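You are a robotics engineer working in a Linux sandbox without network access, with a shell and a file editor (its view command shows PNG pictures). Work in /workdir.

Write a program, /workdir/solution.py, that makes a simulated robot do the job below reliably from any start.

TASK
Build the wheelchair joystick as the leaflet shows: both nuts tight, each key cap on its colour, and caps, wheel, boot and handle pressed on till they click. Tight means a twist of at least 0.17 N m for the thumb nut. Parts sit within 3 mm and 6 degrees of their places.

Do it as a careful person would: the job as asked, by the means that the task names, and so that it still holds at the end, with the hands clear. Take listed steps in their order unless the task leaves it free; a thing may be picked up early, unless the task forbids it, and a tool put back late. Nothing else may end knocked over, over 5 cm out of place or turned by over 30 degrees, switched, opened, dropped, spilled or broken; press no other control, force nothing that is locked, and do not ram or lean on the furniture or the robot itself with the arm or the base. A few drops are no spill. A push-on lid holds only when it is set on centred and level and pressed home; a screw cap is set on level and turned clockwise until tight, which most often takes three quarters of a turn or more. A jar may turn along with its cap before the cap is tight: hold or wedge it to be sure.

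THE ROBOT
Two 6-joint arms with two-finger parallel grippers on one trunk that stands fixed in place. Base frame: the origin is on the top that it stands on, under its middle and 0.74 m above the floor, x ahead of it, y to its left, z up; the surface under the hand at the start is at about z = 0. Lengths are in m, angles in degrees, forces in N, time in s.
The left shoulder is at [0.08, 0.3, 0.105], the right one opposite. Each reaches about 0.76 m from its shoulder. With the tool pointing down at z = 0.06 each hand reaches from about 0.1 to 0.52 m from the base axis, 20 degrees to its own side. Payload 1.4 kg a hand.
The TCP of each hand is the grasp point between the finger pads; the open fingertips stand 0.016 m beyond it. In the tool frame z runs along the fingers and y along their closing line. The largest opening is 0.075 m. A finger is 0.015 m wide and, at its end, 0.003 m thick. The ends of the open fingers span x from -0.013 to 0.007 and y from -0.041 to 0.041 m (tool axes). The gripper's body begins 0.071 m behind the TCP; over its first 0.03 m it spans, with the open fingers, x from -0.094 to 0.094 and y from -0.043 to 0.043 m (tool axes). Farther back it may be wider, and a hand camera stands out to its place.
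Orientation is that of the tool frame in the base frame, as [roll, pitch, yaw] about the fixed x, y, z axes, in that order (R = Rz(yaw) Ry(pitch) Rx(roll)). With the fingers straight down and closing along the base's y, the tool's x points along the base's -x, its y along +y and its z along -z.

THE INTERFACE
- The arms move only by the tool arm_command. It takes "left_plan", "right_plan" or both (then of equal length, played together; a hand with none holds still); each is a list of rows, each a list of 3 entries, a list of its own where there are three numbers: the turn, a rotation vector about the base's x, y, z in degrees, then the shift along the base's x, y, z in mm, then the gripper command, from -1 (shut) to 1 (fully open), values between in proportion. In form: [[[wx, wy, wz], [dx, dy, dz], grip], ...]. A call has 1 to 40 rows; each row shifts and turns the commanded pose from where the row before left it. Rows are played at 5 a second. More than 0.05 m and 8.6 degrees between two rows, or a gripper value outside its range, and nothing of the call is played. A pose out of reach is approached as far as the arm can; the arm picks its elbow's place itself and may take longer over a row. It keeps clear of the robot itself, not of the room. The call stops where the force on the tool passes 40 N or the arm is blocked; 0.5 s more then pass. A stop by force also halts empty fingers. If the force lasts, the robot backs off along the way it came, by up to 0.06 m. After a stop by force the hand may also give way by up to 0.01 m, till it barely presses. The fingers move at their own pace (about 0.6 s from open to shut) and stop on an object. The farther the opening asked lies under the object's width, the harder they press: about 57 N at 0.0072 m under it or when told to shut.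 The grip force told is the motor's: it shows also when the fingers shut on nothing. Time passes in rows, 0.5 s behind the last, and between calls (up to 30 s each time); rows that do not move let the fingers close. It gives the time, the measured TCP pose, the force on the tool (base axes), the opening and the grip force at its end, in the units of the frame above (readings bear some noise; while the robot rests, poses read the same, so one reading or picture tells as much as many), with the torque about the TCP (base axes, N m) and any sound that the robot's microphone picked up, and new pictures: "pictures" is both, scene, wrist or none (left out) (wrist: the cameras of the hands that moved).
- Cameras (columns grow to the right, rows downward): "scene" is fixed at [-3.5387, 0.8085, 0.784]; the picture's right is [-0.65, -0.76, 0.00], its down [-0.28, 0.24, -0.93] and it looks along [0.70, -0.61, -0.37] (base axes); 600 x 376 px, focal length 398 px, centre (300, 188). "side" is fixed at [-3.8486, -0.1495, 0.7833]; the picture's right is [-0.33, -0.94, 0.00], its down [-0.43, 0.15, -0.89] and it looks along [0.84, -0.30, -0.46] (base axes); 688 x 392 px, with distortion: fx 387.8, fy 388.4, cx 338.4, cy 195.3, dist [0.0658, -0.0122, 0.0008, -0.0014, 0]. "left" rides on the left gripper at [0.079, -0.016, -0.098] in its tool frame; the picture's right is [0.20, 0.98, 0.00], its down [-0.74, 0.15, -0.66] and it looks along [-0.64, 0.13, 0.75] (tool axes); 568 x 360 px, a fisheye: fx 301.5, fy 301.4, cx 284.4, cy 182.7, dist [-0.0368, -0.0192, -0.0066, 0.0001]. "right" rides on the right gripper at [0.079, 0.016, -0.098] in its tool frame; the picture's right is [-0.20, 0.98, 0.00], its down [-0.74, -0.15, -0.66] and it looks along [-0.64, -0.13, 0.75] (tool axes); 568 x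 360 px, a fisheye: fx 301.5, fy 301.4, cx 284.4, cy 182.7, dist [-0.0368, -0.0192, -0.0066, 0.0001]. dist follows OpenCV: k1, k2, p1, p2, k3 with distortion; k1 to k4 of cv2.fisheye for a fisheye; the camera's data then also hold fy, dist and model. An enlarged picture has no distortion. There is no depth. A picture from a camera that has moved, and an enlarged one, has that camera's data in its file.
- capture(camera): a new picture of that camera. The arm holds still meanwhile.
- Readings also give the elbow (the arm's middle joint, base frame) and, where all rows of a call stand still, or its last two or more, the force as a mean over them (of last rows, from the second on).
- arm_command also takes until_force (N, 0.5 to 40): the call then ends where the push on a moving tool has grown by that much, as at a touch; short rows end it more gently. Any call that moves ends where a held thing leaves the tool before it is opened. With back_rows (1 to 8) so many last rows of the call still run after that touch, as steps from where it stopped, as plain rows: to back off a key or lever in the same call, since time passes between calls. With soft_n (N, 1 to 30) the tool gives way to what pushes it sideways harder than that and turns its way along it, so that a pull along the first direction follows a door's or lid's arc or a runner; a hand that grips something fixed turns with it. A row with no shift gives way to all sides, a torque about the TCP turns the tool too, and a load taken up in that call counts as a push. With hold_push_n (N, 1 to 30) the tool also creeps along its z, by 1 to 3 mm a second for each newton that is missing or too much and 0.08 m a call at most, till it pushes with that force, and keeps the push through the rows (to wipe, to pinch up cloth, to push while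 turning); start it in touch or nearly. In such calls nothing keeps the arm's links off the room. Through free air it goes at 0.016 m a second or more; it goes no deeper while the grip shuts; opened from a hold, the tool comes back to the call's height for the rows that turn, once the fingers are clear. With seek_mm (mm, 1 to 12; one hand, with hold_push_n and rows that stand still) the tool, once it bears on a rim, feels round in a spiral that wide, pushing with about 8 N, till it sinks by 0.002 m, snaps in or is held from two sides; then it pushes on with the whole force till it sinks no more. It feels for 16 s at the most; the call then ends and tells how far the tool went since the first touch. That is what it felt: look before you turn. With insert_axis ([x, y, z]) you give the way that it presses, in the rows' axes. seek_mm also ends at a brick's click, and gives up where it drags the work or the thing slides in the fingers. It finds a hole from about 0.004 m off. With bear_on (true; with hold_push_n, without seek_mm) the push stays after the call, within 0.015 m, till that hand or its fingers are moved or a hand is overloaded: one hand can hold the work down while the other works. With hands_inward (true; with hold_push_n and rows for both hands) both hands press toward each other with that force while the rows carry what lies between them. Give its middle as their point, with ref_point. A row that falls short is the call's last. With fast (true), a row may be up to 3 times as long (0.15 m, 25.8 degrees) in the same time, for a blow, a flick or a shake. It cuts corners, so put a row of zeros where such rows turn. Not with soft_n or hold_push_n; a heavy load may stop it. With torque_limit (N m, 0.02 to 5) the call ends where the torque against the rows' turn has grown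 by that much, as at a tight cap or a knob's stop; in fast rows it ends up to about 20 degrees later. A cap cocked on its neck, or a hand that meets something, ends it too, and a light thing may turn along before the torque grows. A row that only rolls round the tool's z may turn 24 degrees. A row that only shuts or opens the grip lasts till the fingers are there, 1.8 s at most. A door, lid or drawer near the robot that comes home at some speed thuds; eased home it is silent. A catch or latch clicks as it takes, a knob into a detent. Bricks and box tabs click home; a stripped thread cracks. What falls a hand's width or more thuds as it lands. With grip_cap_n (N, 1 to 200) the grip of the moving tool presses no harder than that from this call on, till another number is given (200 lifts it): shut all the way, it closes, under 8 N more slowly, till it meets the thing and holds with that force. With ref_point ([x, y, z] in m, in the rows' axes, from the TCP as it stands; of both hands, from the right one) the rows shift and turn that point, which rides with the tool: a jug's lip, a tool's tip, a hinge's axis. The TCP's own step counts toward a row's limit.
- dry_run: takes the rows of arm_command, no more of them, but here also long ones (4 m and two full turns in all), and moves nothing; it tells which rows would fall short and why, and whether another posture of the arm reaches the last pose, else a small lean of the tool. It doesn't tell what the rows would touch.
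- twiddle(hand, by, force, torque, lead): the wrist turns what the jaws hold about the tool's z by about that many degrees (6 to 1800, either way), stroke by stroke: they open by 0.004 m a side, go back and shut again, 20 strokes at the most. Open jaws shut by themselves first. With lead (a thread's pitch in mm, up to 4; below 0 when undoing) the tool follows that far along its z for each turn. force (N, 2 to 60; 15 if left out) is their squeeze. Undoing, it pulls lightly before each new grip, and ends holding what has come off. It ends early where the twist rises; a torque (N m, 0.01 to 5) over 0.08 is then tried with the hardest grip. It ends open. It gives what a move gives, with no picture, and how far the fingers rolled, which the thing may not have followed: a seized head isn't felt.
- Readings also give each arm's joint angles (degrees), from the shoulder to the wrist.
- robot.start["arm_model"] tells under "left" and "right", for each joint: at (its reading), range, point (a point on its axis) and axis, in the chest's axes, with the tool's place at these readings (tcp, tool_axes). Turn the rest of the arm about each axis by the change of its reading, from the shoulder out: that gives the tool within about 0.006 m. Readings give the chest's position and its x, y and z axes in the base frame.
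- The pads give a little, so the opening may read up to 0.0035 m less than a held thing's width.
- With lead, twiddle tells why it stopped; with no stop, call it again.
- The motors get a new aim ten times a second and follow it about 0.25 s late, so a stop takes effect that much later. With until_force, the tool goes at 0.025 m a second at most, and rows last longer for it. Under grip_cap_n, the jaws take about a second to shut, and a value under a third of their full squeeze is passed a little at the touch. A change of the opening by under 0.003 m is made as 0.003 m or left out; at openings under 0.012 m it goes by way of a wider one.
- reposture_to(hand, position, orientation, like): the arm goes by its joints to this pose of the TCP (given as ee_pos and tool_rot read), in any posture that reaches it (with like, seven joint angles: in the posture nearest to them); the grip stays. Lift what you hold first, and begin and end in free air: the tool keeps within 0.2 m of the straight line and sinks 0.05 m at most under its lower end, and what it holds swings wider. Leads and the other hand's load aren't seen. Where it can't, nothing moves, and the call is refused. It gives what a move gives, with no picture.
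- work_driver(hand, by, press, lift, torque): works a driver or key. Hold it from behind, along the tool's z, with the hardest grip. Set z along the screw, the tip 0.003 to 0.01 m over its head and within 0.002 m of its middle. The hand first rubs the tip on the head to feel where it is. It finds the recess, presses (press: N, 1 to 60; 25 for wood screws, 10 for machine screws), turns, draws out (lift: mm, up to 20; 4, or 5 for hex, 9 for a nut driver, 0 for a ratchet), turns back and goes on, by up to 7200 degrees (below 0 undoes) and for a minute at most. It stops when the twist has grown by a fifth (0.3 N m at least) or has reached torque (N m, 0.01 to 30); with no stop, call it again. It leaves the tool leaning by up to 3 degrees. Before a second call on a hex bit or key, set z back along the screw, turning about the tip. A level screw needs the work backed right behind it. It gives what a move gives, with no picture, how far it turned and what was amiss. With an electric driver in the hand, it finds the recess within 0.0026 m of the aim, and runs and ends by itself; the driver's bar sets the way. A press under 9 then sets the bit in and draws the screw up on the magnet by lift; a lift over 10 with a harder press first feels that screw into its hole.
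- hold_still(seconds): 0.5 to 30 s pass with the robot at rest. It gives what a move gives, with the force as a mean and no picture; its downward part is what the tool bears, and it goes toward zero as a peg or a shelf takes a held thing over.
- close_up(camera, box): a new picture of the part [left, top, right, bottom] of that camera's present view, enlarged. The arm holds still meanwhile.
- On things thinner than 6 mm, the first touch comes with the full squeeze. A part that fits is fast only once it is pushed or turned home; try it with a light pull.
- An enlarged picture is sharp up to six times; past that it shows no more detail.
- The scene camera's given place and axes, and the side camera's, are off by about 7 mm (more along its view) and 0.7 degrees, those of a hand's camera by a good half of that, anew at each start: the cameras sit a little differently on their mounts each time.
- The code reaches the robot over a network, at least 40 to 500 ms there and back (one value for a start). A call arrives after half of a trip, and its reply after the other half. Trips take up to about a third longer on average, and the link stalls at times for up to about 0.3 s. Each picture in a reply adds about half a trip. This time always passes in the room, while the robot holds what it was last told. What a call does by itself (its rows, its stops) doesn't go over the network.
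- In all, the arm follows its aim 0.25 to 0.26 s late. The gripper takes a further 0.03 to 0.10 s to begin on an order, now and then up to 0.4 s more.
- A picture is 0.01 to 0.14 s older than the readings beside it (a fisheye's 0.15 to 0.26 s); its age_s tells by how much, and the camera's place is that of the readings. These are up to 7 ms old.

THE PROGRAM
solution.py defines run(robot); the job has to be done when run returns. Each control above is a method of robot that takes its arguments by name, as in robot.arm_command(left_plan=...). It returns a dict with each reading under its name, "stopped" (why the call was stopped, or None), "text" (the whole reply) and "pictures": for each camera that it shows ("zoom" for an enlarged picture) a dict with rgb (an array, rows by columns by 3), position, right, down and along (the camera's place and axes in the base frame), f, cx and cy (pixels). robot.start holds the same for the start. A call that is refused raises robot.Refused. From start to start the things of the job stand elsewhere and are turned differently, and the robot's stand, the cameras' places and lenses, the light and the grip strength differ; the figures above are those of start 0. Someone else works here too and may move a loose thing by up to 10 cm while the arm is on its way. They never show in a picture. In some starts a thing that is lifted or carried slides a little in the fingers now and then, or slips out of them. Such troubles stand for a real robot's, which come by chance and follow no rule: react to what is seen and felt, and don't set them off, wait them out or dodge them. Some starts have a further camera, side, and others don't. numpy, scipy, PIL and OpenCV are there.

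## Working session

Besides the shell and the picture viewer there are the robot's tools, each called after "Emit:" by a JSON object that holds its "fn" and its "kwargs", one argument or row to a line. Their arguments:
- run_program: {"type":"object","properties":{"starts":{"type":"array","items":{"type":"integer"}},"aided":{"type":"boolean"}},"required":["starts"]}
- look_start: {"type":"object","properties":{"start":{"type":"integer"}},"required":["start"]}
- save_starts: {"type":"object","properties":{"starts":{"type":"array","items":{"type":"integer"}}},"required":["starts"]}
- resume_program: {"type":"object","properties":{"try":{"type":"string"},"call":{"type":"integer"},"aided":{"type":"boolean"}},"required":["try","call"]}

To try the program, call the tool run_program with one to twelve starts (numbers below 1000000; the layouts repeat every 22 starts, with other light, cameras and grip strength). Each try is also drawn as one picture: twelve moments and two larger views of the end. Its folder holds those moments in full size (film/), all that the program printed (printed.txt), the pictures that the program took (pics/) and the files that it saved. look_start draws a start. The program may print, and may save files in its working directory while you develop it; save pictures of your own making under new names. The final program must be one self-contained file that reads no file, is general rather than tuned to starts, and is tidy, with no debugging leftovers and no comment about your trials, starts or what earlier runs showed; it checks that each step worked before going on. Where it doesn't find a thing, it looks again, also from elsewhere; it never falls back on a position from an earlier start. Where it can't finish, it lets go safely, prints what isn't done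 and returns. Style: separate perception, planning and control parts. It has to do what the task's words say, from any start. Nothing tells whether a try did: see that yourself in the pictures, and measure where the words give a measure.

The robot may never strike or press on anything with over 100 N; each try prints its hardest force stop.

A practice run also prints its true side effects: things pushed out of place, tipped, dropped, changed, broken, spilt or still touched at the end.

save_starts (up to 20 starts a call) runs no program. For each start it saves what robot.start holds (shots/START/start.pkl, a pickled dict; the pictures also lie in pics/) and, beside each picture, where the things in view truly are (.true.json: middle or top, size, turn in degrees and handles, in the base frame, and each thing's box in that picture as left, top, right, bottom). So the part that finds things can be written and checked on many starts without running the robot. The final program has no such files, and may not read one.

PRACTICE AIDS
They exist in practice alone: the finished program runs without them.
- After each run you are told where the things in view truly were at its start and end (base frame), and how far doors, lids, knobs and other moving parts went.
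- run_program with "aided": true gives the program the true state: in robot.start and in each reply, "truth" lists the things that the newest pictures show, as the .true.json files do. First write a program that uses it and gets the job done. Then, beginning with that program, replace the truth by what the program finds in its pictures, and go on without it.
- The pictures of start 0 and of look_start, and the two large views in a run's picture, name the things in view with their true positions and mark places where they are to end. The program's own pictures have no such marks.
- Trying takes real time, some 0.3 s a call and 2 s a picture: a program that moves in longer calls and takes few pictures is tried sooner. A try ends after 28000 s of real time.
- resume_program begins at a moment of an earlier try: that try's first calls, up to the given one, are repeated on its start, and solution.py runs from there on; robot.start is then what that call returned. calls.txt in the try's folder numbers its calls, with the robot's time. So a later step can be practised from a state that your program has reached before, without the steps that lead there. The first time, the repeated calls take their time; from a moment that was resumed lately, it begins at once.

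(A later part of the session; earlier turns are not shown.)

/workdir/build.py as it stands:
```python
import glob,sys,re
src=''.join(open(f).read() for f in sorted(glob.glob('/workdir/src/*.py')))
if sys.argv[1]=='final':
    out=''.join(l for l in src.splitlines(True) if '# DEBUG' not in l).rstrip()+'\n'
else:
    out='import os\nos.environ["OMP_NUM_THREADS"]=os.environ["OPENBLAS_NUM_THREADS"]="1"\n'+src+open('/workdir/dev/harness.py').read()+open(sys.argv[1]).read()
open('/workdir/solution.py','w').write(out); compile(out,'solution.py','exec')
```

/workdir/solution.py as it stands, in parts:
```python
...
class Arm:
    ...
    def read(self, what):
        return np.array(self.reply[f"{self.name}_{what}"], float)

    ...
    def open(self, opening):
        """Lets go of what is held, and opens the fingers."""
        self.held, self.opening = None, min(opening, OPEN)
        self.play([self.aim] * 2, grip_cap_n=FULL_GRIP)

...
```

```bash
cd /workdir && sed -n 1,520p solution.py
```

```text
"""Builds the wheelchair joystick with two arms and their hand cameras.

The file has five parts: geometry, part models, perception, planning and control; the job itself comes last.
Poses are 4 x 4 matrices and lengths are in metres; only the part drawings are in millimetres.
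"""
import contextlib
import copy
import functools
import itertools

import cv2
import numpy as np
from scipy import sparse
from scipy.linalg import block_diag
from scipy.ndimage import gaussian_filter1d
from scipy.sparse.csgraph import connected_components
from scipy.spatial import ConvexHull
from scipy.spatial.transform import Rotation

MM = 0.001
DEG = np.pi / 180


class Setback(Exception):
    """A step did not work; the caller may look again and retry."""


# ======================================================================================================================
# Geometry
# ======================================================================================================================

def pose(position=(0, 0, 0), rotation=None):
    result = np.eye(4)
    result[:3, 3] = position
    if rotation is not None:
        result[:3, :3] = rotation
    return result


def turn(vector):
    return cv2.Rodrigues(np.asarray(vector, float))[0]


def turn_vector(rotation):
    return Rotation.from_matrix(rotation[:3, :3]).as_rotvec()


def shift(x=0.0, y=0.0, z=0.0):
    return pose((x, y, z))


def about(axis, degrees):
    return pose(rotation=turn(np.eye(3)["xyz".index(axis)] * degrees * DEG))


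def flat_pose(x, y, yaw=0.0, z=0.0):
    return shift(x, y, z) @ about("z", yaw)


def inverse(frame):
    return pose(-frame[:3, 3] @ frame[:3, :3], frame[:3, :3].T)


def apply(frame, points):
    return np.asarray(points) @ frame[:3, :3].T + frame[:3, 3]


def nudge(frame, step):
    """The frame turned by step[:3] about its own origin and shifted by step[3:], both in the outer axes."""
    return pose(frame[:3, 3] + step[3:], turn(step[:3]) @ frame[:3, :3])


def step_between(start, end):
    return np.r_[turn_vector(end[:3, :3] @ start[:3, :3].T), end[:3, 3] - start[:3, 3]]


def distance(one, other):
    return float(np.linalg.norm(one[:2, 3] - other[:2, 3]))


def yaw_of(frame):
    return np.arctan2(frame[1, 0], frame[0, 0]) / DEG


def levelled(frame):
    return flat_pose(*frame[:2, 3], yaw_of(frame), frame[2, 3])


def tilt_of(frame):
    return np.arccos(np.clip(frame[2, 2], -1, 1)) / DEG


def wrap(degrees, period=360):
    return (degrees + period / 2) % period - period / 2


def unit(vectors):
    return vectors / np.maximum(np.linalg.norm(vectors, axis=-1, keepdims=True), 1e-12)


def square_up(matrix):
    u, _, v = np.linalg.svd(matrix)
    return u @ v


def cross_matrices(vectors):
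    return np.cross(np.eye(3), vectors[..., None, :])


def carried(offset):
    """Turns a step of a frame into the step of another that rides with it at an offset."""
    return np.block([[np.eye(3), np.zeros((3, 3))], [-cross_matrices(np.asarray(offset)), np.eye(3)]])


class Piece:
    """A convex piece of a thing, drawn in millimetres. Its outline is looked for in pictures if it is traced."""

    def __init__(self, points, colour, traced=True):
        self.points = np.asarray(points, float) * MM
        self.colour, self.traced = colour, traced
        hull = ConvexHull(self.points)
        self.planes, face = np.unique(hull.equations.round(7), axis=0, return_inverse=True)
        edges = [(*np.delete(corners, k), face[i], face[j])
                 for i, (corners, neighbours) in enumerate(zip(hull.simplices, hull.neighbors))
                 for k, j in enumerate(neighbours) if i < j and face[i] != face[j]]
        self.edges = np.array(edges)
        self.centre = (self.points.min(0) + self.points.max(0)) / 2
        self.radius = np.linalg.norm(self.points - self.centre, axis=1).max()

    def outline(self, eye):
        """The two ends of every edge on the outline as seen from the eye."""
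        facing = self.planes[:, :3] @ eye + self.planes[:, 3] > 0
        edges = self.edges[facing[self.edges[:, 2]] != facing[self.edges[:, 3]]]
        return self.points[edges[:, 0]], self.points[edges[:, 1]]

    def hit(self, eye, rays):
        """How far each unit ray from the eye goes till it meets the piece; infinite where it misses."""
        depth = np.full(len(rays), np.inf)
        offset = self.centre - eye
        near = np.flatnonzero(offset @ offset - (rays @ offset) ** 2 < self.radius ** 2)
        if len(near):
            slope = rays[near] @ self.planes[:, :3].T
            reach = -(self.planes[:, :3] @ eye + self.planes[:, 3]) / np.where(slope == 0, 1e-12, slope)
            enter = np.where(slope < 0, reach, -np.inf).max(1)
            leave = np.where(slope >= 0, reach, np.inf).min(1)
            depth[near] = np.where((enter < leave) & (enter > 0), enter, np.inf)
        return depth

    def gap(self, points):
        """A lower bound on each point's distance from the piece; negative inside."""
        return (points @ self.planes[:, :3].T + self.planes[:, 3]).max(1)


def lathe(profile, x=0.0, y=0.0, sides=32):
    """The corners of a round body, from (radius, height) pairs."""
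    angles = np.arange(sides) * 2 * np.pi / sides
    return [(x + r * np.cos(a), y + r * np.sin(a), z) for r, z in profile for a in angles]


def slab(length, width, corner, levels, x=0.0, y=0.0):
    """The corners of a box with rounded upright edges, from (inset, height) pairs."""
    points = []
    for (inset, z), quarter in itertools.product(levels, range(4)):
        sx, sy = [(1, 1), (-1, 1), (-1, -1), (1, -1)][quarter]
        radius = max(corner - inset, 0.0)
        for a in (quarter + np.linspace(0, 1, 6 if corner > 2 else 3)) * np.pi / 2:
            points.append((x + sx * (length / 2 - inset - radius) + radius * np.cos(a),
                           y + sy * (width / 2 - inset - radius) + radius * np.sin(a), z))
    return points


def block(length, width, bottom, top, x=0.0, y=0.0):
    return [(x + i * length / 2, y + j * width / 2, z) for i in (-1, 1) for j in (-1, 1) for z in (bottom, top)]


DOWN = pose(rotation=np.diag([-1.0, 1.0, -1.0]))


class Linkage:
    """An arm's joints: base turn, shoulder, elbow, wrist pitch, wrist sway and roll, all in radians."""

    BORNE = np.array([12.0, 9.0, 6.0, 9.0]) * (np.arange(4) >= np.c_[[0, 0, 1, 2, 3, 3]])

    def __init__(self, model, chest):
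        point, axis = np.array(model["point"]) + chest, np.array(model["axis"])
        tool = pose(np.array(model["tcp"]) + chest, square_up(np.array(model["tool_axes"]).T))
        self.base = np.array([point[0, 0], point[0, 1], point[1, 2]])
        self.shoulder = np.linalg.norm(point[1] - self.base)
        self.upper, self.fore = np.linalg.norm(point[3] - point[1]), np.linalg.norm(point[4] - point[3])
        self.crank = (model["at"][1] + model["at"][3]) * DEG - np.arccos((point[4, 2] - point[3, 2]) / self.fore)
        along = unit(np.cross(axis[4], axis[5]))
        drop = along * ((point[5] - point[4]) @ along)
        self.drop = np.linalg.norm(drop)
        self.wrist = apply(inverse(tool), point[4] + drop) * (1, 0, 1)
        limits = np.array(model["range"])[[0, 1, 3, 4, 5, 6]]
        limits[0] = np.sort(limits[0] * np.sign(axis[0, 2]))
        limits[4] -= 90
        self.limits = limits * DEG

    def joints(self, angles):
        """The tool's pose, and a point on and the direction of each joint's axis."""
        heading = turn((0, 0, angles[0]))
        pitches = np.cumsum(angles[1:4]) - (0, self.crank, 0)
        links = np.c_[np.sin(pitches), np.zeros(3), np.cos(pitches)] * [[self.upper], [self.fore], [self.drop]]
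        points = self.base + np.cumsum(np.r_[[(0, 0, 0), (self.shoulder, 0, 0)], links, [(0, 0, 0)]], 0) @ heading.T
        pitched = heading @ turn((0, pitches[2] - np.pi, 0))
        rotation = pitched @ turn((angles[4], 0, 0)) @ DOWN[:3, :3] @ turn((0, 0, angles[5]))
        axes = np.array([(0, 0, 1), heading[:, 1], heading[:, 1], heading[:, 1], pitched[:, 0], rotation[:, 2]])
        return pose(points[5] - rotation @ self.wrist, rotation), points, axes

    def tool(self, angles):
        return self.joints(angles)[0]

    def angles(self, tool):
        """The joint angles for a tool pose, or None if it is too far away. Joint limits are not heeded."""
        wrist = apply(tool, self.wrist) - self.base
        heading = np.arctan2(wrist[1], wrist[0])
        local = turn((0, 0, -heading)) @ tool[:3, :3]
        sway, pitch = np.arcsin(np.clip(local[1, 2], -1, 1)), np.arctan2(-local[0, 2], -local[2, 2])
        roll = np.arctan2(local[1, 0], local[1, 1])
        out = np.hypot(wrist[0], wrist[1]) - self.shoulder + self.drop * np.sin(pitch)
        up = wrist[2] + self.drop * np.cos(pitch)
        cosine = (out ** 2 + up ** 2 - self.upper ** 2 - self.fore ** 2) / (2 * self.upper * self.fore)
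        if abs(cosine) > 0.995:
            return None
        bend = np.arccos(cosine)
        shoulder = np.arctan2(out, up) - np.arctan2(self.fore * np.sin(bend), self.upper + self.fore * cosine)
        elbow = bend + self.crank
        return np.array([heading, shoulder, elbow, pitch + np.pi - shoulder - elbow, sway, roll])

    def loads(self, angles):
        """A rough measure of the weight that each joint bears, in N m."""
        tool, points, axes = self.joints(angles)
        centres = np.r_[(points[1:4] + points[2:5]) / 2, [apply(tool, (-0.035, 0, -0.12))]]
        moments = self.BORNE @ centres - self.BORNE.sum(1, keepdims=True) * points
        return axes[:, 1] * moments[:, 0] - axes[:, 0] * moments[:, 1]


class Calibration:
    """How an arm truly stands for given motor readings: joint offsets, sag, the lean of its foot, the camera's seat."""

    GIVE = 1 / np.array([80.0, 80.0, 80.0, 10.0, 10.0, 10.0])
    SAG = np.array([0.0, 0.04, 0.13, 0.43, 1.35, 0.0]) * DEG
    SPREAD = np.r_[np.full(6, 2.5 * DEG), np.array([0.001, 0.03, 0.06, 0.15, 0.3, 0.001]) * DEG,
                   np.repeat([0.3 * DEG, 1.5 * MM], 3)]
    SHARED_SPREAD = np.r_[np.zeros(12), 1.5 * DEG, 1.5 * DEG, 0, 0, 0, 5 * MM]

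    def __init__(self, linkage, mount):
        self.linkage = linkage
        self.told_mount = self.mount = self.seen_mount = mount
        self.mount_information = np.diag(np.repeat([0.4 * DEG, 4 * MM], 3) ** -2)
        self.values, self.foot = np.zeros(18), np.eye(4)
        self.table_colour = None

    def adjust(self, step):
        self.values, self.mount = self.values + step[:18], nudge(self.mount, step[18:])
        self.foot = nudge(np.eye(4), self.values[12:])

    def error(self, angles):
        return self.values[:6] + (self.SAG + self.values[6:12]) * self.linkage.loads(angles)

    def true_tool(self, angles):
        return self.foot @ self.linkage.tool(angles + self.error(angles))

    def motor_angles(self, tool):
        """The motor angles that bring the true tool to a pose, or None."""
        angles = self.linkage.angles(inverse(self.foot) @ tool)
        return None if angles is None else angles - self.error(angles - self.values[:6])

    def pushing(self, angles, force):
        """The motor angles to aim for so that the tool stays where it is and presses with a force vector."""
        tool, points, axes = self.linkage.joints(angles)
        return angles + np.cross(axes, tool[:3, 3] - points) @ force * (self.GIVE + self.SAG + self.values[6:12])

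    def angles_of(self, picture):
        return self.linkage.angles(picture.told @ inverse(self.told_mount))

    def place(self, picture):
        picture.camera = self.true_tool(self.angles_of(picture)) @ self.mount

    def camera_slopes(self, angles, play):
        """The camera's pose, and how it moves with the values and with its seat."""
        tool, points, axes = self.linkage.joints(angles + self.error(angles) + play)
        camera = tool @ self.mount
        joints = np.c_[axes, np.cross(axes, camera[:3, 3] - points)].T
        return self.foot @ camera, np.c_[joints, joints * self.linkage.loads(angles), carried(camera[:3, 3]),
                                         np.kron(np.eye(2), tool[:3, :3])]


# ======================================================================================================================
# Part models. Colours are relative to the table top's.
# ======================================================================================================================

TABLE = np.ones(3)
DARK = np.array([0.27, 0.30, 0.36])
BLACK = np.array([0.21, 0.22, 0.26])
SHELL = np.array([0.32, 0.36, 0.46])
PANEL = np.array([0.72, 0.80, 0.99])
PALE = np.array([0.95, 1.03, 1.24])
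PEARL = np.array([1.00, 1.07, 1.28])
STEEL = np.array([1.05, 1.12, 1.32])
BRASS = np.array([0.85, 0.66, 0.20])
BLUE = np.array([0.28, 0.52, 1.10])
ORANGE = np.array([1.15, 0.63, 0.25])
RED = np.array([0.88, 0.28, 0.29])
YELLOW = np.array([1.10, 0.98, 0.26])
GREEN = np.array([0.30, 0.68, 0.40])
LACQUER = np.array([0.22, 0.50, 0.32])
OPEN = 75 * MM
FULL_GRIP = 200
PADS = np.array([0, 0, 10 * MM])  # Where the fingers bear on a part, in the tool frame.


@functools.lru_cache(maxsize=40)
def hand_model(opening):
    """The fingers and the gripper's body in the tool frame, for an opening in millimetres."""
    def level(z, back, front_thickness, back_thickness):
        face = 1.33 * (16 - z) / 50
        return [(back, face, z), (6, face, z), (6, front_thickness, z), (back, back_thickness, z)]

    tip = level(15.7, -5.3, 1.9, 1.5) + [(5.4, 1.6, 16)] + level(14.7, -6.3, 2.7, 2.5)
    levels = [tip, level(-10, -29.8, 7, 4.5), level(-25, -44, 13.3, 8), level(-46, -68, 22.7, 12),
              level(-72, -94, 24, 20)]
    pieces = [Piece([(x, side * (y + opening / 2), z) for x, y, z in levels[k] + levels[k + 1]], DARK, k < 3)
              for side in (-1, 1) for k in range(4)]
    return pieces + [Piece(block(104, 88, -130, -66, x=-42), DARK, False)]


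@functools.lru_cache(maxsize=40)
def hand_points(opening):
    """Points along the hand's lower edges and under its body and camera, for checking clearance."""
    levels = np.array([(16, -6, 3), (-10, -30, 7), (-25, -44, 14.5), (-46, -68, 25), (-68, -94, 27)])
    heights = np.arange(16, -69, -6.0)
    back, thickness = (np.interp(-heights, -levels[:, 0], levels[:, k]) for k in (1, 2))
    fingers = [(x, side * (opening / MM / 2 + y), z) for z, b, t in zip(heights, back, thickness)
               for x, y in ((6, 0), (6, t), (b, 0), (b, 0.9 * t), (b / 2 + 3, t)) for side in (-1, 1)]
    body = itertools.product(np.linspace(-94, 12, 13), np.linspace(-56, 56, 11), (-68,))
    heel = itertools.product((-94, -81), np.linspace(-44, 44, 9), (-50,))
    camera = itertools.product(np.linspace(30, 100, 6), np.linspace(-38, 38, 7), (-72,))
    return np.array([*fingers, *body, *heel, *camera]) * MM


class Grip:
    """Where the fingers take a part, in millimetres: their tips' height, the width, and the hand's possible yaws.

    The hand comes in over the part's top, unless it comes astride a thin part. It may be rolled round a lying one.
    """

    def __init__(self, tips, width, yaws, x=0.0, y=0.0, force=FULL_GRIP, astride=False, roll=0.0):
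        self.tips = np.array([x, y, tips]) * MM
        self.width, self.yaws, self.force, self.astride, self.roll = width * MM, yaws, force, astride, roll

    def tool(self, yaw, lean=0.0):
        """The tool's pose in the part's frame. A positive lean, about the closing line, lowers the camera."""
        rise = 6 * MM * (np.cos(lean * DEG) + abs(np.sin(lean * DEG)))
        return (pose(self.tips + (0, 0, rise)) @ about("x", self.roll) @ about("z", yaw) @ about("y", -lean)
                @ DOWN @ pose(-PADS))


class Kind:
    """A kind of part. Its frame lies in the middle of its underside.

    period is the yaw after which it repeats, and level the height in millimetres at which it is looked for.
    """

    def __init__(self, name, pieces, period, grips, level):
        self.name, self.pieces, self.period, self.grips, self.level = name, pieces, period, grips, level * MM
        self.corners = np.concatenate([piece.points for piece in pieces])
        self.low, self.high = self.corners.min(0), self.corners.max(0)
        self.long = self.high[0] > 0.06
        self.upright, self.before, self.rest, self.fallen = self, self, np.eye(4), False
        self.box = np.array(list(itertools.product(*zip(self.low, self.high))))
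        self.skin = np.array(list(itertools.product(
            *(np.linspace(a, b, 2 + int((b - a) / (12 * MM))) for a, b in zip(self.low[:2], self.high[:2])),
            (self.low[2], self.high[2]))))


def tipped(how, kind, pieces, rest, period, grips, level, fallen=True):
    """A kind after it has tipped over by about a quarter turn; rest is the frame that it had before, in the new one."""
    pieces = [Piece(apply(rest, piece.points) / MM, piece.colour) for piece in pieces]
    result = Kind(f"{how} {kind.upright.name}", pieces, period, grips, level)
    result.upright, result.before, result.rest, result.fallen = kind.upright, kind, rest, fallen
    return result


def quarter_turn(height, middle):
    return shift(z=height * MM) @ about("y", 90) @ shift(z=-middle * MM)


def tumbled(kind, pieces, middle, marks=()):
    """A small round part upright, lying and upturned. middle is the height of the middle of its widest stretch.

    The marks tell one end from the other while it lies.
    """
    radius, height, width = kind.high[0] / MM, kind.high[2] / MM, kind.grips[0].width / MM
    lying = tipped("lying", kind, [*pieces, *marks], quarter_turn(radius, middle), 360,
                   [Grip(0.37 * radius, width, (0, 180))], radius)
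    upturned = tipped("upturned", lying, lying.pieces[:len(pieces)], quarter_turn(height - middle, radius), 0,
                      [Grip(3, width, ANY_YAW)], kind.level / MM)
    return [kind, lying, upturned]


def disc(radius, z, x=0.0, y=0.0):
    return lathe([(radius, z - 0.02), (radius, z)], x, y)


def peg(radius, bottom, top, chamfer, x=0.0, y=0.0):
    return lathe([(radius, bottom), (radius, top - chamfer), (radius - chamfer, top)], x, y)


ANY_YAW = tuple(range(0, 360, 15))
STUDS = (-76.9, 76.9)
KEYS = {"green": (GREEN, -18), "yellow": (YELLOW, 0), "red": (RED, 18)}

CASE_SHELL = np.array(slab(180, 56, 7.9, [(3.1, 0), (0.4, 2.8), (0, 33.2), (0.75, 34)]))

CASE = Kind("case", [
    Piece(CASE_SHELL[CASE_SHELL[:, 2] < 3], DARK),
    *(Piece(CASE_SHELL[CASE_SHELL[:, 0] * side > 0], DARK) for side in (-1, 1)),
    *(Piece(CASE_SHELL[CASE_SHELL[:, 1] * side > 24.5], DARK) for side in (-1, 1)),
    *(Piece(lathe([(6.5, 3), (6.5, 34)], x, sides=12), DARK, False) for x in STUDS),
    Piece([(-90 - z, y, x + 17.5) for x, y, z in lathe([(4.8, -1), (4.8, 11.8)], sides=16)], BLACK),
    *(Piece(peg(3, 34.5, 55, 0.8, x), STEEL) for x in STUDS),
], 360, [Grip(12, 56, (0, 180), x) for x in (0, -25, 25, -45, 45)], 15)

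BOARD = Kind("circuit board", [
    Piece(block(58, 42, 0, 1.6), LACQUER),
    Piece(slab(17.8, 17.8, 0.7, [(0, 1.6), (0, 19.2), (0.5, 19.7)], y=-1.9), BLACK),
    *(Piece(peg(3.4, 1.6, 10.7, 0.4, x, -12), STEEL) for x in (-21, 21)),
    *(Piece(disc(2.6, 1.65, x, 13), 0.7 * TABLE, False) for x in (-21, 21)),
], 360, [Grip(7, 18, (0, 180), y=-2), Grip(12.5, 18, (90, 270), y=-2)], 2)

UNIT = Kind("stick unit", [
    Piece(slab(32, 32, 0.6, [(0, 0), (0, 22.8), (0.4, 23.2)]), BLUE),
    Piece(lathe([(11, 23.2), (10.2, 25.2), (8.2, 27), (5, 28.2)]), BLACK),
    Piece(peg(5, 28.2, 85.6, 1), np.array([0.95, 0.98, 1.08])),
], 90, [Grip(52, 10, ANY_YAW), Grip(31, 10, ANY_YAW, astride=True)], 15)

COVER = Kind("cover", [
    Piece(slab(180, 56, 8.1, [(0, 0), (0, 9.3), (0.6, 9.9)]), SHELL),
    Piece(block(64, 52, 9.9, 9.95, x=-30), PANEL),
    *(Piece(disc(8.3, 10, -12, y), colour) for colour, y in KEYS.values()),
    *(Piece(peg(3, 10, 15.8, 1, -12, y), PALE) for _, y in KEYS.values()),
    Piece(peg(3, 10, 18.8, 1.3, -43), PANEL),
    Piece(lathe([(16.3, 9.9), (16.3, 15)], 30), SHELL),
], 360, [Grip(2.5, 56, (0, 180), x) for x in (0, -20, 20, -40, 40)], 9)

NUT = Kind("thumb nut", [
    Piece(lathe([(10.4, 3.4), (10.9, 3.9), (10.9, 12.5), (10.4, 13)]), BRASS),
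    Piece(disc(3.27, 13.05), np.array([0.4, 0.2, 0.05])),
    Piece(lathe([(7, 0), (7, 3.4)]), 0.6 * BRASS, False),
], 0, [Grip(4, 21.5, ANY_YAW)], 9)

CAPS = {name: Kind(name + " cap", [Piece(lathe([(6.7, 0), (7, 0.3), (7, 10.7), (5.8, 12)]), colour)], 0,
                   [Grip(4, 14, ANY_YAW)], 9) for name, (colour, _) in KEYS.items()}

WHEEL = Kind("speed wheel", [
    Piece(lathe([(10.85, 0), (10.85, 15)]), 0.7 * PEARL),
    Piece(lathe([(10.85, 15), (9.85, 16)]), PEARL),
], 0, [Grip(4.5, 21.5, ANY_YAW)], 15)

BOOT = Kind("rubber boot", [
    Piece(lathe([(21.3, 0), (21.3, 8.4), (16, 11)]), BLACK),
    Piece(lathe([(16.3, 10.5), (18.4, 12.6), (13.4, 15.2)]), BLACK),
    Piece(lathe([(13.5, 15), (15.5, 17), (10.5, 19.7)]), BLACK),
    Piece(lathe([(10, 20), (11.9, 22), (6.3, 26)]), BLACK),
], 0, [Grip(3.5, 42.5, ANY_YAW, force=10)], 9)

HANDLE = Kind("handle", [
    Piece(lathe([(10.3, 0), (10.1, 16)]), ORANGE),
    Piece(lathe([(10.1, 16), (15.2, 29), (16.2, 39), (12.7, 47), (5.6, 50.4)]), ORANGE),
], 0, [Grip(20, 32, ANY_YAW)], 15)

PARTS = [COVER, CASE, BOARD, UNIT, HANDLE, BOOT, NUT, NUT, WHEEL, *CAPS.values()]

LYING_HANDLE = tipped("lying", HANDLE, HANDLE.pieces, shift(z=14.5 * MM) @ about("y", 79.5) @ shift(z=-25 * MM), 360,
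                      [Grip(8, 32, (0, 180), 12), *(Grip(10.5, 32, (0, 180), 12, roll=roll) for roll in (-12, 12))],
                      15, fallen=False)
LYING_UNIT = tipped("lying", UNIT, UNIT.pieces, quarter_turn(16, 43), 360, [Grip(9, 32, (0, 180), -29)], 20)

PUSH_ONS = (WHEEL, *CAPS.values())
RESTING = {
    **{kind: [kind] for kind in (CASE, BOARD, COVER, BOOT)},
    **{kind: tumbled(kind, kind.pieces, kind.high[2] / MM / 2, [Piece(disc(4.1, 0), 0.65 * kind.pieces[0].colour)])
       for kind in PUSH_ONS},
    NUT: tumbled(NUT, [NUT.pieces[0], Piece(NUT.pieces[2].points / MM, BRASS)], 8.2),
    UNIT: [UNIT, LYING_UNIT],
    HANDLE: [LYING_HANDLE, HANDLE],
}


class Step:
    """A step of the leaflet: a part, the part that bears it, its seat there, and how it is made fast.

    heights, in millimetres over the seat: where the part is clear of all, where its fit begins, under which it is
    surely in, and where it rests. The hand takes the given yaw in the host's frame. A spigot is a pin, in the seat's
    frame, that the part goes over.
    """

    def __init__(self, kind, host, seat, heights, fastening=None, yaw=0, spigot=None):
        self.kind, self.host, self.fastening, self.yaw, self.spigot = kind, host, fastening, yaw, spigot
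        self.seat = pose(np.array(seat) * MM)
        self.clear, self.mouth, self.home, self.rest = np.array(heights) * MM
        self.aside = 65 * MM if kind.long else kind.high[1] + 13 * MM if spigot else 0.0


def stick_over(seat):
    return UNIT, [Piece(peg(5, 36 - seat, 55.6 - seat, 1), UNIT.pieces[-1].colour)]


STEPS = [
    Step(BOARD, CASE, (-31, 0, 8), (47, 7, 3.5, 0)),
    Step(UNIT, CASE, (30, 0, 4), (51, 8, 4, 0)),
    Step(COVER, CASE, (0, 0, 34), (56, 21, 4, 0)),
    *(Step(NUT, COVER, (x, 0, 9.9), (14, 11, 7.6, 5.5), "screw", spigot=(CASE, [Piece(peg(3, 0, 11.1, 0.8), STEEL)]))
      for x in STUDS),
    *(Step(CAPS[name], COVER, (-12, y, 9.9), (13, 6, 3.5, 1), "press", 90) for name, (_, y) in KEYS.items()),
    Step(WHEEL, COVER, (-43, 0, 9.9), (16, 9, 5.2, 1.5), "press"),
    Step(BOOT, COVER, (30, 0, 9.9), (46, 22, 9, 5), "press", spigot=stick_over(9.9)),
    Step(HANDLE, COVER, (30, 0, 40), (16, 15.6, 5, 1), "press", spigot=stick_over(40)),
```

```bash
cd /workdir && cat > /tmp/unused.py <<'EOF'
import ast,sys,re,collections
src=open('/workdir/solution.py').read()
t=ast.parse(src)
names=collections.Counter()
for n in ast.walk(t):
    if isinstance(n,ast.Name) and isinstance(n.ctx,ast.Load): names[n.id]+=1
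    elif isinstance(n,ast.Attribute) and isinstance(n.ctx,ast.Load): names[n.attr]+=1
for n in t.body:
    if isinstance(n,(ast.FunctionDef,ast.ClassDef)):
        if not names[n.name]: print('unused top',n.name)
        if isinstance(n,ast.ClassDef):
            for m in n.body:
                if isinstance(m,ast.FunctionDef) and not names[m.name] and not m.name.startswith('__'): print('unused method',n.name,m.name)
                if isinstance(m,ast.AnnAssign) and not names[m.target.id]: print('unused field',n.name,m.target.id)
    elif isinstance(n,ast.Assign):
        for x in n.targets:
            for y in ast.walk(x):
                if isinstance(y,ast.Name) and not names[y.id]: print('unused const',y.id)
    elif isinstance(n,(ast.Import,ast.ImportFrom)):
        for a in n.names:
            nm=(a.asname or a.name).split('.')[0]
            if not names[nm]: print('unused import',nm)
for f in ast.walk(t):
    if isinstance(f,ast.FunctionDef):
        st=set();ld=set()
        for n in ast.walk(f):
            if isinstance(n,ast.Name):
                (ld if isinstance(n.ctx,ast.Load) else st).add(n.id)
            if isinstance(n,ast.AugAssign) and isinstance(n.target,ast.Name): ld.add(n.target.id)
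        for v in st-ld:
            if v!='_': print('unused local',f.name,v,f.lineno)
        for a in f.args.args+f.args.kwonlyargs:
            if a.arg not in ld and a.arg not in('self','cls'): print('unused arg',f.name,a.arg,f.lineno)
# attributes stored but never loaded
st=set()
for n in ast.walk(t):
    if isinstance(n,ast.Attribute) and isinstance(n.ctx,ast.Store) and not names[n.attr]: st.add(n.attr)
print('attrs never read',st)
# undefined names
import builtins
defined=set(dir(builtins))
for n in ast.walk(t):
    if isinstance(n,ast.Name) and not isinstance(n.ctx,ast.Load): defined.add(n.id)
    if isinstance(n,(ast.FunctionDef,ast.ClassDef)): defined.add(n.name)
    if isinstance(n,ast.arg): defined.add(n.arg)
    if isinstance(n,ast.ExceptHandler) and n.name: defined.add(n.name)
    if isinstance(n,(ast.Import,ast.ImportFrom)):
        for a in n.names: defined.add((a.asname or a.name).split('.')[0])
for n in ast.walk(t):
    if isinstance(n,ast.Name) and n.id not in defined: print('undefined',n.id,n.lineno)
EOF
python3 /tmp/unused.py; grep -n "# DEBUG" src/*.py | cut -c1-190
```

```text
unused top run
unused local screw arm 2422
attrs never read set()
src/d_calibration.py:124:    calibrate.debug = (np.linalg.inv(information), errors[mark >= free], play)  # DEBUG
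src/d_calibration.py:141:    log("fingers", fit.pose[:3, 3] / MM, fit.support)  # DEBUG
src/e_finding.py:170:            log("   candidate", kind.name, frame[:3, 3] / MM, likeness, fit.support, fit.length / MM, fit.pose[2, 3] / MM)  # DEBUG
src/e_finding.py:210:    log("   way up", [(t and t.kind.name, t and round(yaw_of(t.pose)), round(m / MM)) for m, t in sorted(rated, key=lambda e: -e[0])[:4] if m > -1])  # DEBUG
src/e_finding.py:244:    log("   in hand", kind.name, "firm", step_between(hold, firm.pose) / U, firm.support, "slid", step_between(hold, slid.pose) / U, slid.support)  # DEBUG
src/e_finding.py:246:    show(picture, pieces, Fit(picture.tool @ fit.pose))  # DEBUG
src/e_finding.py:254:    log("   spigot", step_between(seat, fit.pose)[3:] / MM, fit.support, fit.weakest, fit.length / MM); show(picture, pieces, fit)  # DEBUG
src/g_control.py:67:        log(self.name, "reply", note(self))  # DEBUG
src/g_control.py:85:        log("dry", reply["text"][:200])  # DEBUG
src/g_control.py:135:            log("   miss", miss.mean(0) / MM, np.linalg.norm(miss[:, :2], axis=1).max() / MM)  # DEBUG
src/h_handling.py:91:        log("found", [(thing.kind.name, thing.pose[:3, 3] / MM, thing.lost) for thing in world.things])  # DEBUG
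src/h_handling.py:127:                log("   review", thing.kind.name, step_between(thing.pose, fit.pose) / U, fit.support, fit.weakest)  # DEBUG
src/h_handling.py:154:                log("FOUND", thing.kind.name, thing.pose[:3, 3] / MM, yaw_of(thing.pose))  # DEBUG
src/h_handling.py:165:        log("   look", thing.kind.name, step_between(thing.pose, fit.pose) / U, fit.support, fit.weakest, fit.length / MM, "z", fit.pose[2, 3] / MM); show(picture, shap
src/h_handling.py:226:        log("TAKE", thing.kind.name, thing.pose[:3, 3] / MM, grasp.arm.name, grasp.yaw, grasp.lean, grasp.opening / MM)  # DEBUG
src/h_handling.py:238:        log("PUT", thing.kind.name, place[:3, 3] / MM, yaw_of(place))  # DEBUG
src/h_handling.py:247:        log("   down", arm.headroom / MM)  # DEBUG
src/i_job.py:21:        self.done = []  # DEBUG
src/i_job.py:32:                log("SETBACK", setback)  # DEBUG
src/i_job.py:60:        log("STEP", step.kind.name)  # DEBUG
src/i_job.py:136:            log("   sunk to", (arm.load[2, 3] - level) / MM, "of", (height - level) / MM)  # DEBUG
src/i_job.py:144:                    log("   felt", force, (arm.load[2, 3] - level) / MM)  # DEBUG
src/i_job.py:156:        log("   seated", thing.kind.name, step_between(host.pose @ step.seat, fit.pose) / U, fit.support, fit.weakest); show(picture, thing.kind.pieces, fit)  # DEBUG
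src/i_job.py:222:        log("   stroke", start, self.hand_yaw(nut), "height", height / MM, snug)  # DEBUG
src/i_job.py:235:        log("   twists", np.array(twists[2:]))  # DEBUG
```

```bash
cd /workdir && sed -n 2215,2507p solution.py
```

```text
            if place is not None:
                return self.put(grasp, place)
        raise Setback(f"there is no room for the {thing.kind.name}")

    def back_off(self):
        """Lifts the hands from where they were at work. A part that is in its seat stays there."""
        for arm in (arm for arm in self.arms if not arm.parked):
            if arm.opening == 0 and (not arm.held or arm.held.built and arm.held.kind is not CASE):
                arm.open(arm.width + 10 * MM)
            arm.lift(0.06)

    def recover(self, look):
        """Finds what is lost and puts down what is held; after a setback it first looks where it happened."""
        pictures = []
        if look:
            self.back_off()
            arm = self.right if self.left.parked else self.left
            pictures = self.look_near(arm, arm.tool)
            self.review(pictures)
        for thing in (thing for thing in self.world.things if thing.lost):
            self.search(thing, pictures)
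        for arm in (arm for arm in self.arms if arm.held):
            self.set_aside(arm)


# ======================================================================================================================
# The job
# ======================================================================================================================

TRIES, MOVES = 14, 8
PROBES = 1.2 * MM * np.array([(0, 0), (0, 1), (0, -1), (1, 0), (-1, 0), (1, 1), (-1, 1), (-1, -1), (1, -1),
                              (0, -2), (0, 2), (2, 0), (-2, 0)])
PRESSES = (12, 20, 27, 33)
PITCH, SWING = 1 * MM, 100
RUNNING_PUSH, TIGHTENING_PUSH = 12, 17
SLANT = 0.15  # The push on a nut slants toward the middle of the case, which would tip under a push on its end.
SNUG_TWIST, LEAST_TWIST, FULL_TWIST = 0.15, 0.24, 0.30


class Job(Hands):
    """The steps of the leaflet. The right hand does them; the left one brings what lies on its side."""

    def __init__(self, robot):
        super().__init__(robot)
        self.seated = {}

    def persist(self, step):
        for attempt in range(TRIES):
            try:
                self.recover(look=attempt > 0)
                self.place_case()
                self.do(step)
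                return
            except (Setback, self.right.robot.Refused) as setback:
                print(f"Setback with the {step.kind.name}: {setback}.")
        raise Setback(f"the {step.kind.name} could not be fitted")

    def place_case(self):
        """Sees to it that the case stands where the right arm can do every step."""
        case = self.world.part(CASE)
        for _ in range(MOVES):
            if is_bench(self.world, case.pose):
                return
            self.advance(case, seating_ways(CASE, 0))
        raise Setback("the case cannot be brought to a place to build at")

    def fetch(self, step):
        """Gets a step's part into the right hand, in a grasp with which it can be seated."""
        world, arm, kind, ways = self.world, self.right, step.kind, seating_ways(step.kind, step.yaw)
        for _ in range(MOVES):
            things = [thing for thing in world.loose if thing.kind.upright is kind]
            direct = [(cost, grasp, thing) for thing in things if thing.kind is kind
                      for cost, grasp in grasps_for(world, thing, [arm], ways)[:4] if not grasp.grip.astride]
            for _, grasp, thing in sorted(direct, key=lambda entry: entry[0]):
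                if self.can_take(thing, grasp):
                    self.take(thing, grasp)
                    arm.hold = aligned(arm.hold, step)
                    return thing
            self.advance(min(things, key=lambda thing: polar(arm, thing.pose)[1]), ways)
        raise Setback(f"the {kind.name} cannot be brought within reach")

    def do(self, step):
        arm, thing = self.right, self.seated.get(step)
        if thing is None or not thing.built:
            if step.kind.long:
                self.sight_host(step)
            thing = self.seated[step] = self.fetch(step)
            self.seat(step)
        else:
            self.return_to_seat(step)
        if step.fastening and not thing.fast:
            (self.screw if step.fastening == "screw" else self.press)(step)
            thing.fast = True
        if arm.held:
            arm.open(max(arm.width, step.kind.grips[0].width) + 10 * MM)
            arm.lift(step.kind.high[2] - step.kind.grips[0].tips[2] + 14 * MM)
        self.confirm(step)

    def come_beside(self, step, hold):
        """Takes the hand over a seat, and so far to one side that a held part does not hide it."""
        seat = levelled(self.world.part(step.host).pose @ step.seat)
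        goals = [seat @ shift(0, side * step.aside, step.clear + 6 * MM) @ inverse(hold) for side in (-1, 1)]
        self.travel(self.right, next(self.free_stances(self.right, goals, MARGIN), goals[1]))

    def sight_host(self, step):
        """Measures the host before a part is fetched that hides it. The hand comes the same way, for its backlash."""
        arm, host, tool = self.right, self.world.part(step.host), step.kind.grips[0].tool(step.yaw)
        self.make_way_for(arm)
        arm.opening = OPEN
        self.come_beside(step, inverse(tool) @ shift(z=-8 * MM))
        arm.slide(levelled(host.pose @ step.seat) @ shift(z=step.clear + 14 * MM) @ tool)
        self.look_at(arm, host, arm.snap())

    def seat(self, step):
        """Lines the held part up with its seat by sight, and lowers it there."""
        world, arm, host = self.world, self.right, self.world.part(step.host)
        seat = step.seat

        def over(height, x=0.0, y=0.0):
            return levelled(host.pose @ seat) @ shift(x, y, height) @ inverse(arm.hold)

        self.come_beside(step, arm.hold)
        self.check_hold(arm)
        if tilt_of(inverse(arm.hold) @ DOWN) > 12:
            raise Setback(f"the {step.kind.name} has turned in the fingers")
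        seen = self.measure(arm, host, arm.snap())
        if not step.kind.long or distance(seen, host.pose) > 3 * MM or abs(yaw_of(inverse(seen) @ host.pose)) > 1:
            world.move(host, seen)
        if step.spigot:
            owner, pieces = step.spigot
            seat = inverse(host.pose) @ find_spigot(arm.snap(apply(host.pose @ seat, pieces[0].points)), pieces,
                                                    host.pose @ seat, world.bodies(world.part(owner), arm.held))
        arm.settle(over(step.clear + 5 * MM), 1.5 * MM, 2.5 * MM)
        arm.settle(over(step.mouth + 4 * MM), 1.0 * MM, 2 * MM)
        picture = arm.snap()
        self.check_hold(arm, picture)
        if not step.kind.long:
            self.look_at(arm, host, picture)
        arm.sounds = ""
        for probe in PROBES @ about("z", step.yaw)[:2, :2].T:
            arm.settle(over(step.mouth + 3 * MM, *probe), 0.45 * MM, 2 * MM)
            if self.sink(step, (host.pose @ seat)[2, 3]):
                arm.held.pose, arm.held.built = levelled(host.pose @ seat) @ shift(z=step.rest), True
                return
            arm.slide(shift(z=over(step.mouth + 4 * MM)[2, 3] - arm.aimed[2, 3]) @ arm.aimed)
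        arm.slide(shift(z=step.clear - step.mouth + 3 * MM) @ arm.aimed)
        raise Setback(f"the {step.kind.name} does not go into its seat")

    def sink(self, step, level):
        """Lowers the held part by stages. Where it sticks it is pushed lightly, and more firmly once it has entered.

        Tells whether it got to where it rests.
        """
        arm = self.right
        stages = np.linspace(step.mouth + 3 * MM, step.rest - 0.5 * MM, 2 + int((step.mouth - step.rest) / (7 * MM)))
        for height in level + stages[1:]:
            arm.slide(shift(z=height - arm.load[2, 3]) @ arm.aimed, 0.15)
            posture = arm.aim_angles
            for force in (4, 9):
                entered = arm.load[2, 3] < level + step.mouth - 3 * MM
                if (arm.load[2, 3] > height + 1.5 * MM and (entered or force == 4)
                        or force == 4 and height == level + stages[-1]):
                    arm.push(posture, force)
                    arm.push(posture, 0)
            if arm.load[2, 3] > max(height + 2.4 * MM, level + step.home) and "snap" not in arm.sounds:
                return False
        return True

    def look_at_seated(self, step, spread):
        """Measures the host and the part in its seat. Tells how far the part is from where it belongs."""
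        arm, host, thing = self.right, self.world.part(step.host), self.seated[step]
        picture = arm.snap()
        if not thing.kind.long:
            self.look_at(arm, host, picture)
        fit = refit(picture, thing.kind, thing.pose, self.world.bodies(thing), spread)
        if not fit.good(0.4):
            if not thing.fast:
                thing.lose(thing.pose)
            raise Setback(f"the {thing.kind.name} is not in its seat")
        return fit.pose

    def seat_grasp(self, step, yaw):
        grip = copy.copy(step.kind.grips[0])
        grip.force = FULL_GRIP
        return Grasp(self.right, step.kind, grip, yaw, 0, 11 * MM)

    def return_to_seat(self, step):
        """Goes back to a part that is in its seat, and grips it anew if it is not yet fast."""
        thing, grasp = self.seated[step], self.seat_grasp(step, step.yaw)
        self.approach(thing, grasp)
        if step.fastening and not thing.fast:
            thing.pose = self.look_at_seated(step, (0.2, 0.2, 0.01, 1, 1, 1))
            self.descend(thing, grasp)
            self.close_on(thing, grasp)

    def press(self, step):
        """Pushes the held part down, harder by stages, till it has clicked."""
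        arm = self.right
        arm.shut()
        posture = arm.angles
        for force in PRESSES:
            if arm.push(posture, force) or "snap" in arm.sounds:
                break
        arm.push(posture, 0)
        if "snap" not in arm.sounds:
            raise Setback(f"the {step.kind.name} did not click")

    def screw(self, step):
        """Runs the held nut down stroke by stroke till it is snug, then tightens it."""
        arm, nut, snug = self.right, self.seated[step], False
        slant = SLANT * unit((self.world.part(CASE).pose - nut.pose)[:3, 3] * (1, 1, 0))
        for _ in range(30):
            if snug and self.tighten(slant):
                return
            snug = not snug and self.stroke(step, slant)
            self.swing_back(step, 30 if snug else SWING)
            nut.pose = levelled(self.look_at_seated(step, (0.2, 0.2, 0.01, 1.5, 1.5, 0.1)))
            self.close_on(nut, self.seat_grasp(step, self.hand_yaw(nut) - 3))
        raise Setback("the nut does not get tight")

    def swing_back(self, step, yaw):
        """Lets go of the nut and turns the hand back, its fingertips kept off the cover."""
        arm, nut, grasp = self.right, self.seated[step], self.seat_grasp(step, 0)
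        arm.open(grasp.opening)
        rise = max((nut.pose @ grasp.tool)[2, 3] - arm.tool[2, 3], 0)
        arm.follow(turning(arm, shift(z=rise) @ arm.aimed, nut.pose[:3, 3], self.hand_yaw(nut) - yaw))

    def hand_yaw(self, thing):
        return yaw_of(inverse(thing.pose) @ self.right.tool @ DOWN)

    def stroke(self, step, slant):
        """Turns the nut as far as the wrist goes, pressing down to keep the case still. Tells whether it got snug."""
        arm, nut = self.right, self.seated[step]
        start = self.hand_yaw(nut)
        path = turning(arm, arm.poised, arm.load[:3, 3], start + SWING, PITCH * (start + SWING) / 360)
        arm.push(path[0], RUNNING_PUSH, 1, slant)
        snug = arm.twist(path[1:], SNUG_TWIST)
        arm.ease(path)
        height = nut.pose[2, 3] - (self.world.part(step.host).pose @ step.seat)[2, 3]
        nut.pose = shift(z=-min(PITCH * (start - self.hand_yaw(nut)) / 360, height)) @ nut.pose
        return bool(snug)

    def tighten(self, slant):
        """Turns the nut by small steps under a firm push while reading the twist. Tells whether it got tight."""
        arm, twists = self.right, [0.0, 0.0]
        path = turning(arm, arm.poised, arm.load[:3, 3], 50, step=4)
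        for angles in path:
            stopped = arm.push(angles, TIGHTENING_PUSH, 3, slant)
            twists.append(float(arm.read("wrist_torque")[2]))
            if stopped or twists[-1] >= FULL_TWIST or LEAST_TWIST <= twists[-1] < twists[-3] + 0.015:
                break
        arm.ease(path)
        return min(twists[-2:]) >= LEAST_TWIST or twists[-1] >= FULL_TWIST

    def confirm(self, step):
        """Checks in a picture that the part sits in its place."""
        host, thing = self.world.part(step.host), self.seated[step]
        thing.pose = host.pose @ step.seat @ pose(rotation=(inverse(host.pose) @ thing.pose)[:3, :3])
        found = self.look_at_seated(step, (0.5, 0.5, 2, 2, 2, 0.3 if step.fastening else 1.5))
        if np.linalg.norm(found[:3, 3] - thing.pose[:3, 3]) > 2.8 * MM:
            raise Setback(f"the {thing.kind.name} is not quite home")

    def let_go(self, arm):
        if arm.held:
            arm.lower()
            arm.open(OPEN)
            arm.lift(0.06)

    def leave(self):
        """Puts down anything that is still held and takes both hands clear, each as far as it can be done."""
        for thing in self.world.things:
            thing.lost = False
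        actions = [self.back_off, functools.partial(self.recover, look=False)]
        actions += [functools.partial(action, arm) for arm in self.arms for action in (self.let_go, self.park)]
        for action in actions:
            try:
                action()
            except Exception as trouble:
                print(f"While taking the hands clear: {trouble}.")


def run(robot):
    job, left = Job(robot), list(STEPS)
    try:
        job.survey()
        while left:
            job.persist(left[0])
            left.pop(0)
    except Exception as trouble:  # Whatever it is, the hands still have to let go.
        print(f"Stopped: {trouble}. Not done: {', '.join(step.kind.name for step in left)}.")
    job.leave()
    if not left:
        print("The joystick is built.")
```

```bash
cd /workdir && sed -i 's/        arm, nut, snug = self.right, self.seated\[step\], False/        nut, snug = self.seated[step], False/' src/i_job.py && grep -n "nut, snug" -A14 src/i_job.py | head -20 && python3 build.py final && python3 /tmp/unused.py && rm -rf src_bak14 && cp -r src src_bak14 && cp solution.py /workdir/final_v1.py && md5sum solution.py
```

```text
191:        nut, snug = self.seated[step], False
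192-        slant = SLANT * unit((self.world.part(CASE).pose - nut.pose)[:3, 3] * (1, 1, 0))
193-        for _ in range(30):
194-            if snug and self.tighten(slant):
195-                return
196-            snug = not snug and self.stroke(step, slant)
197-            self.swing_back(step, 30 if snug else SWING)
198-            nut.pose = levelled(self.look_at_seated(step, (0.2, 0.2, 0.01, 1.5, 1.5, 0.1)))
199-            self.close_on(nut, self.seat_grasp(step, self.hand_yaw(nut) - 3))
200-        raise Setback("the nut does not get tight")
201-
202-    def swing_back(self, step, yaw):
203-        """Lets go of the nut and turns the hand back, its fingertips kept off the cover."""
204-        arm, nut, grasp = self.right, self.seated[step], self.seat_grasp(step, 0)
205-        arm.open(grasp.opening)
unused top run
attrs never read set()
2282c67599760e345632be513865ac7b  solution.py
```

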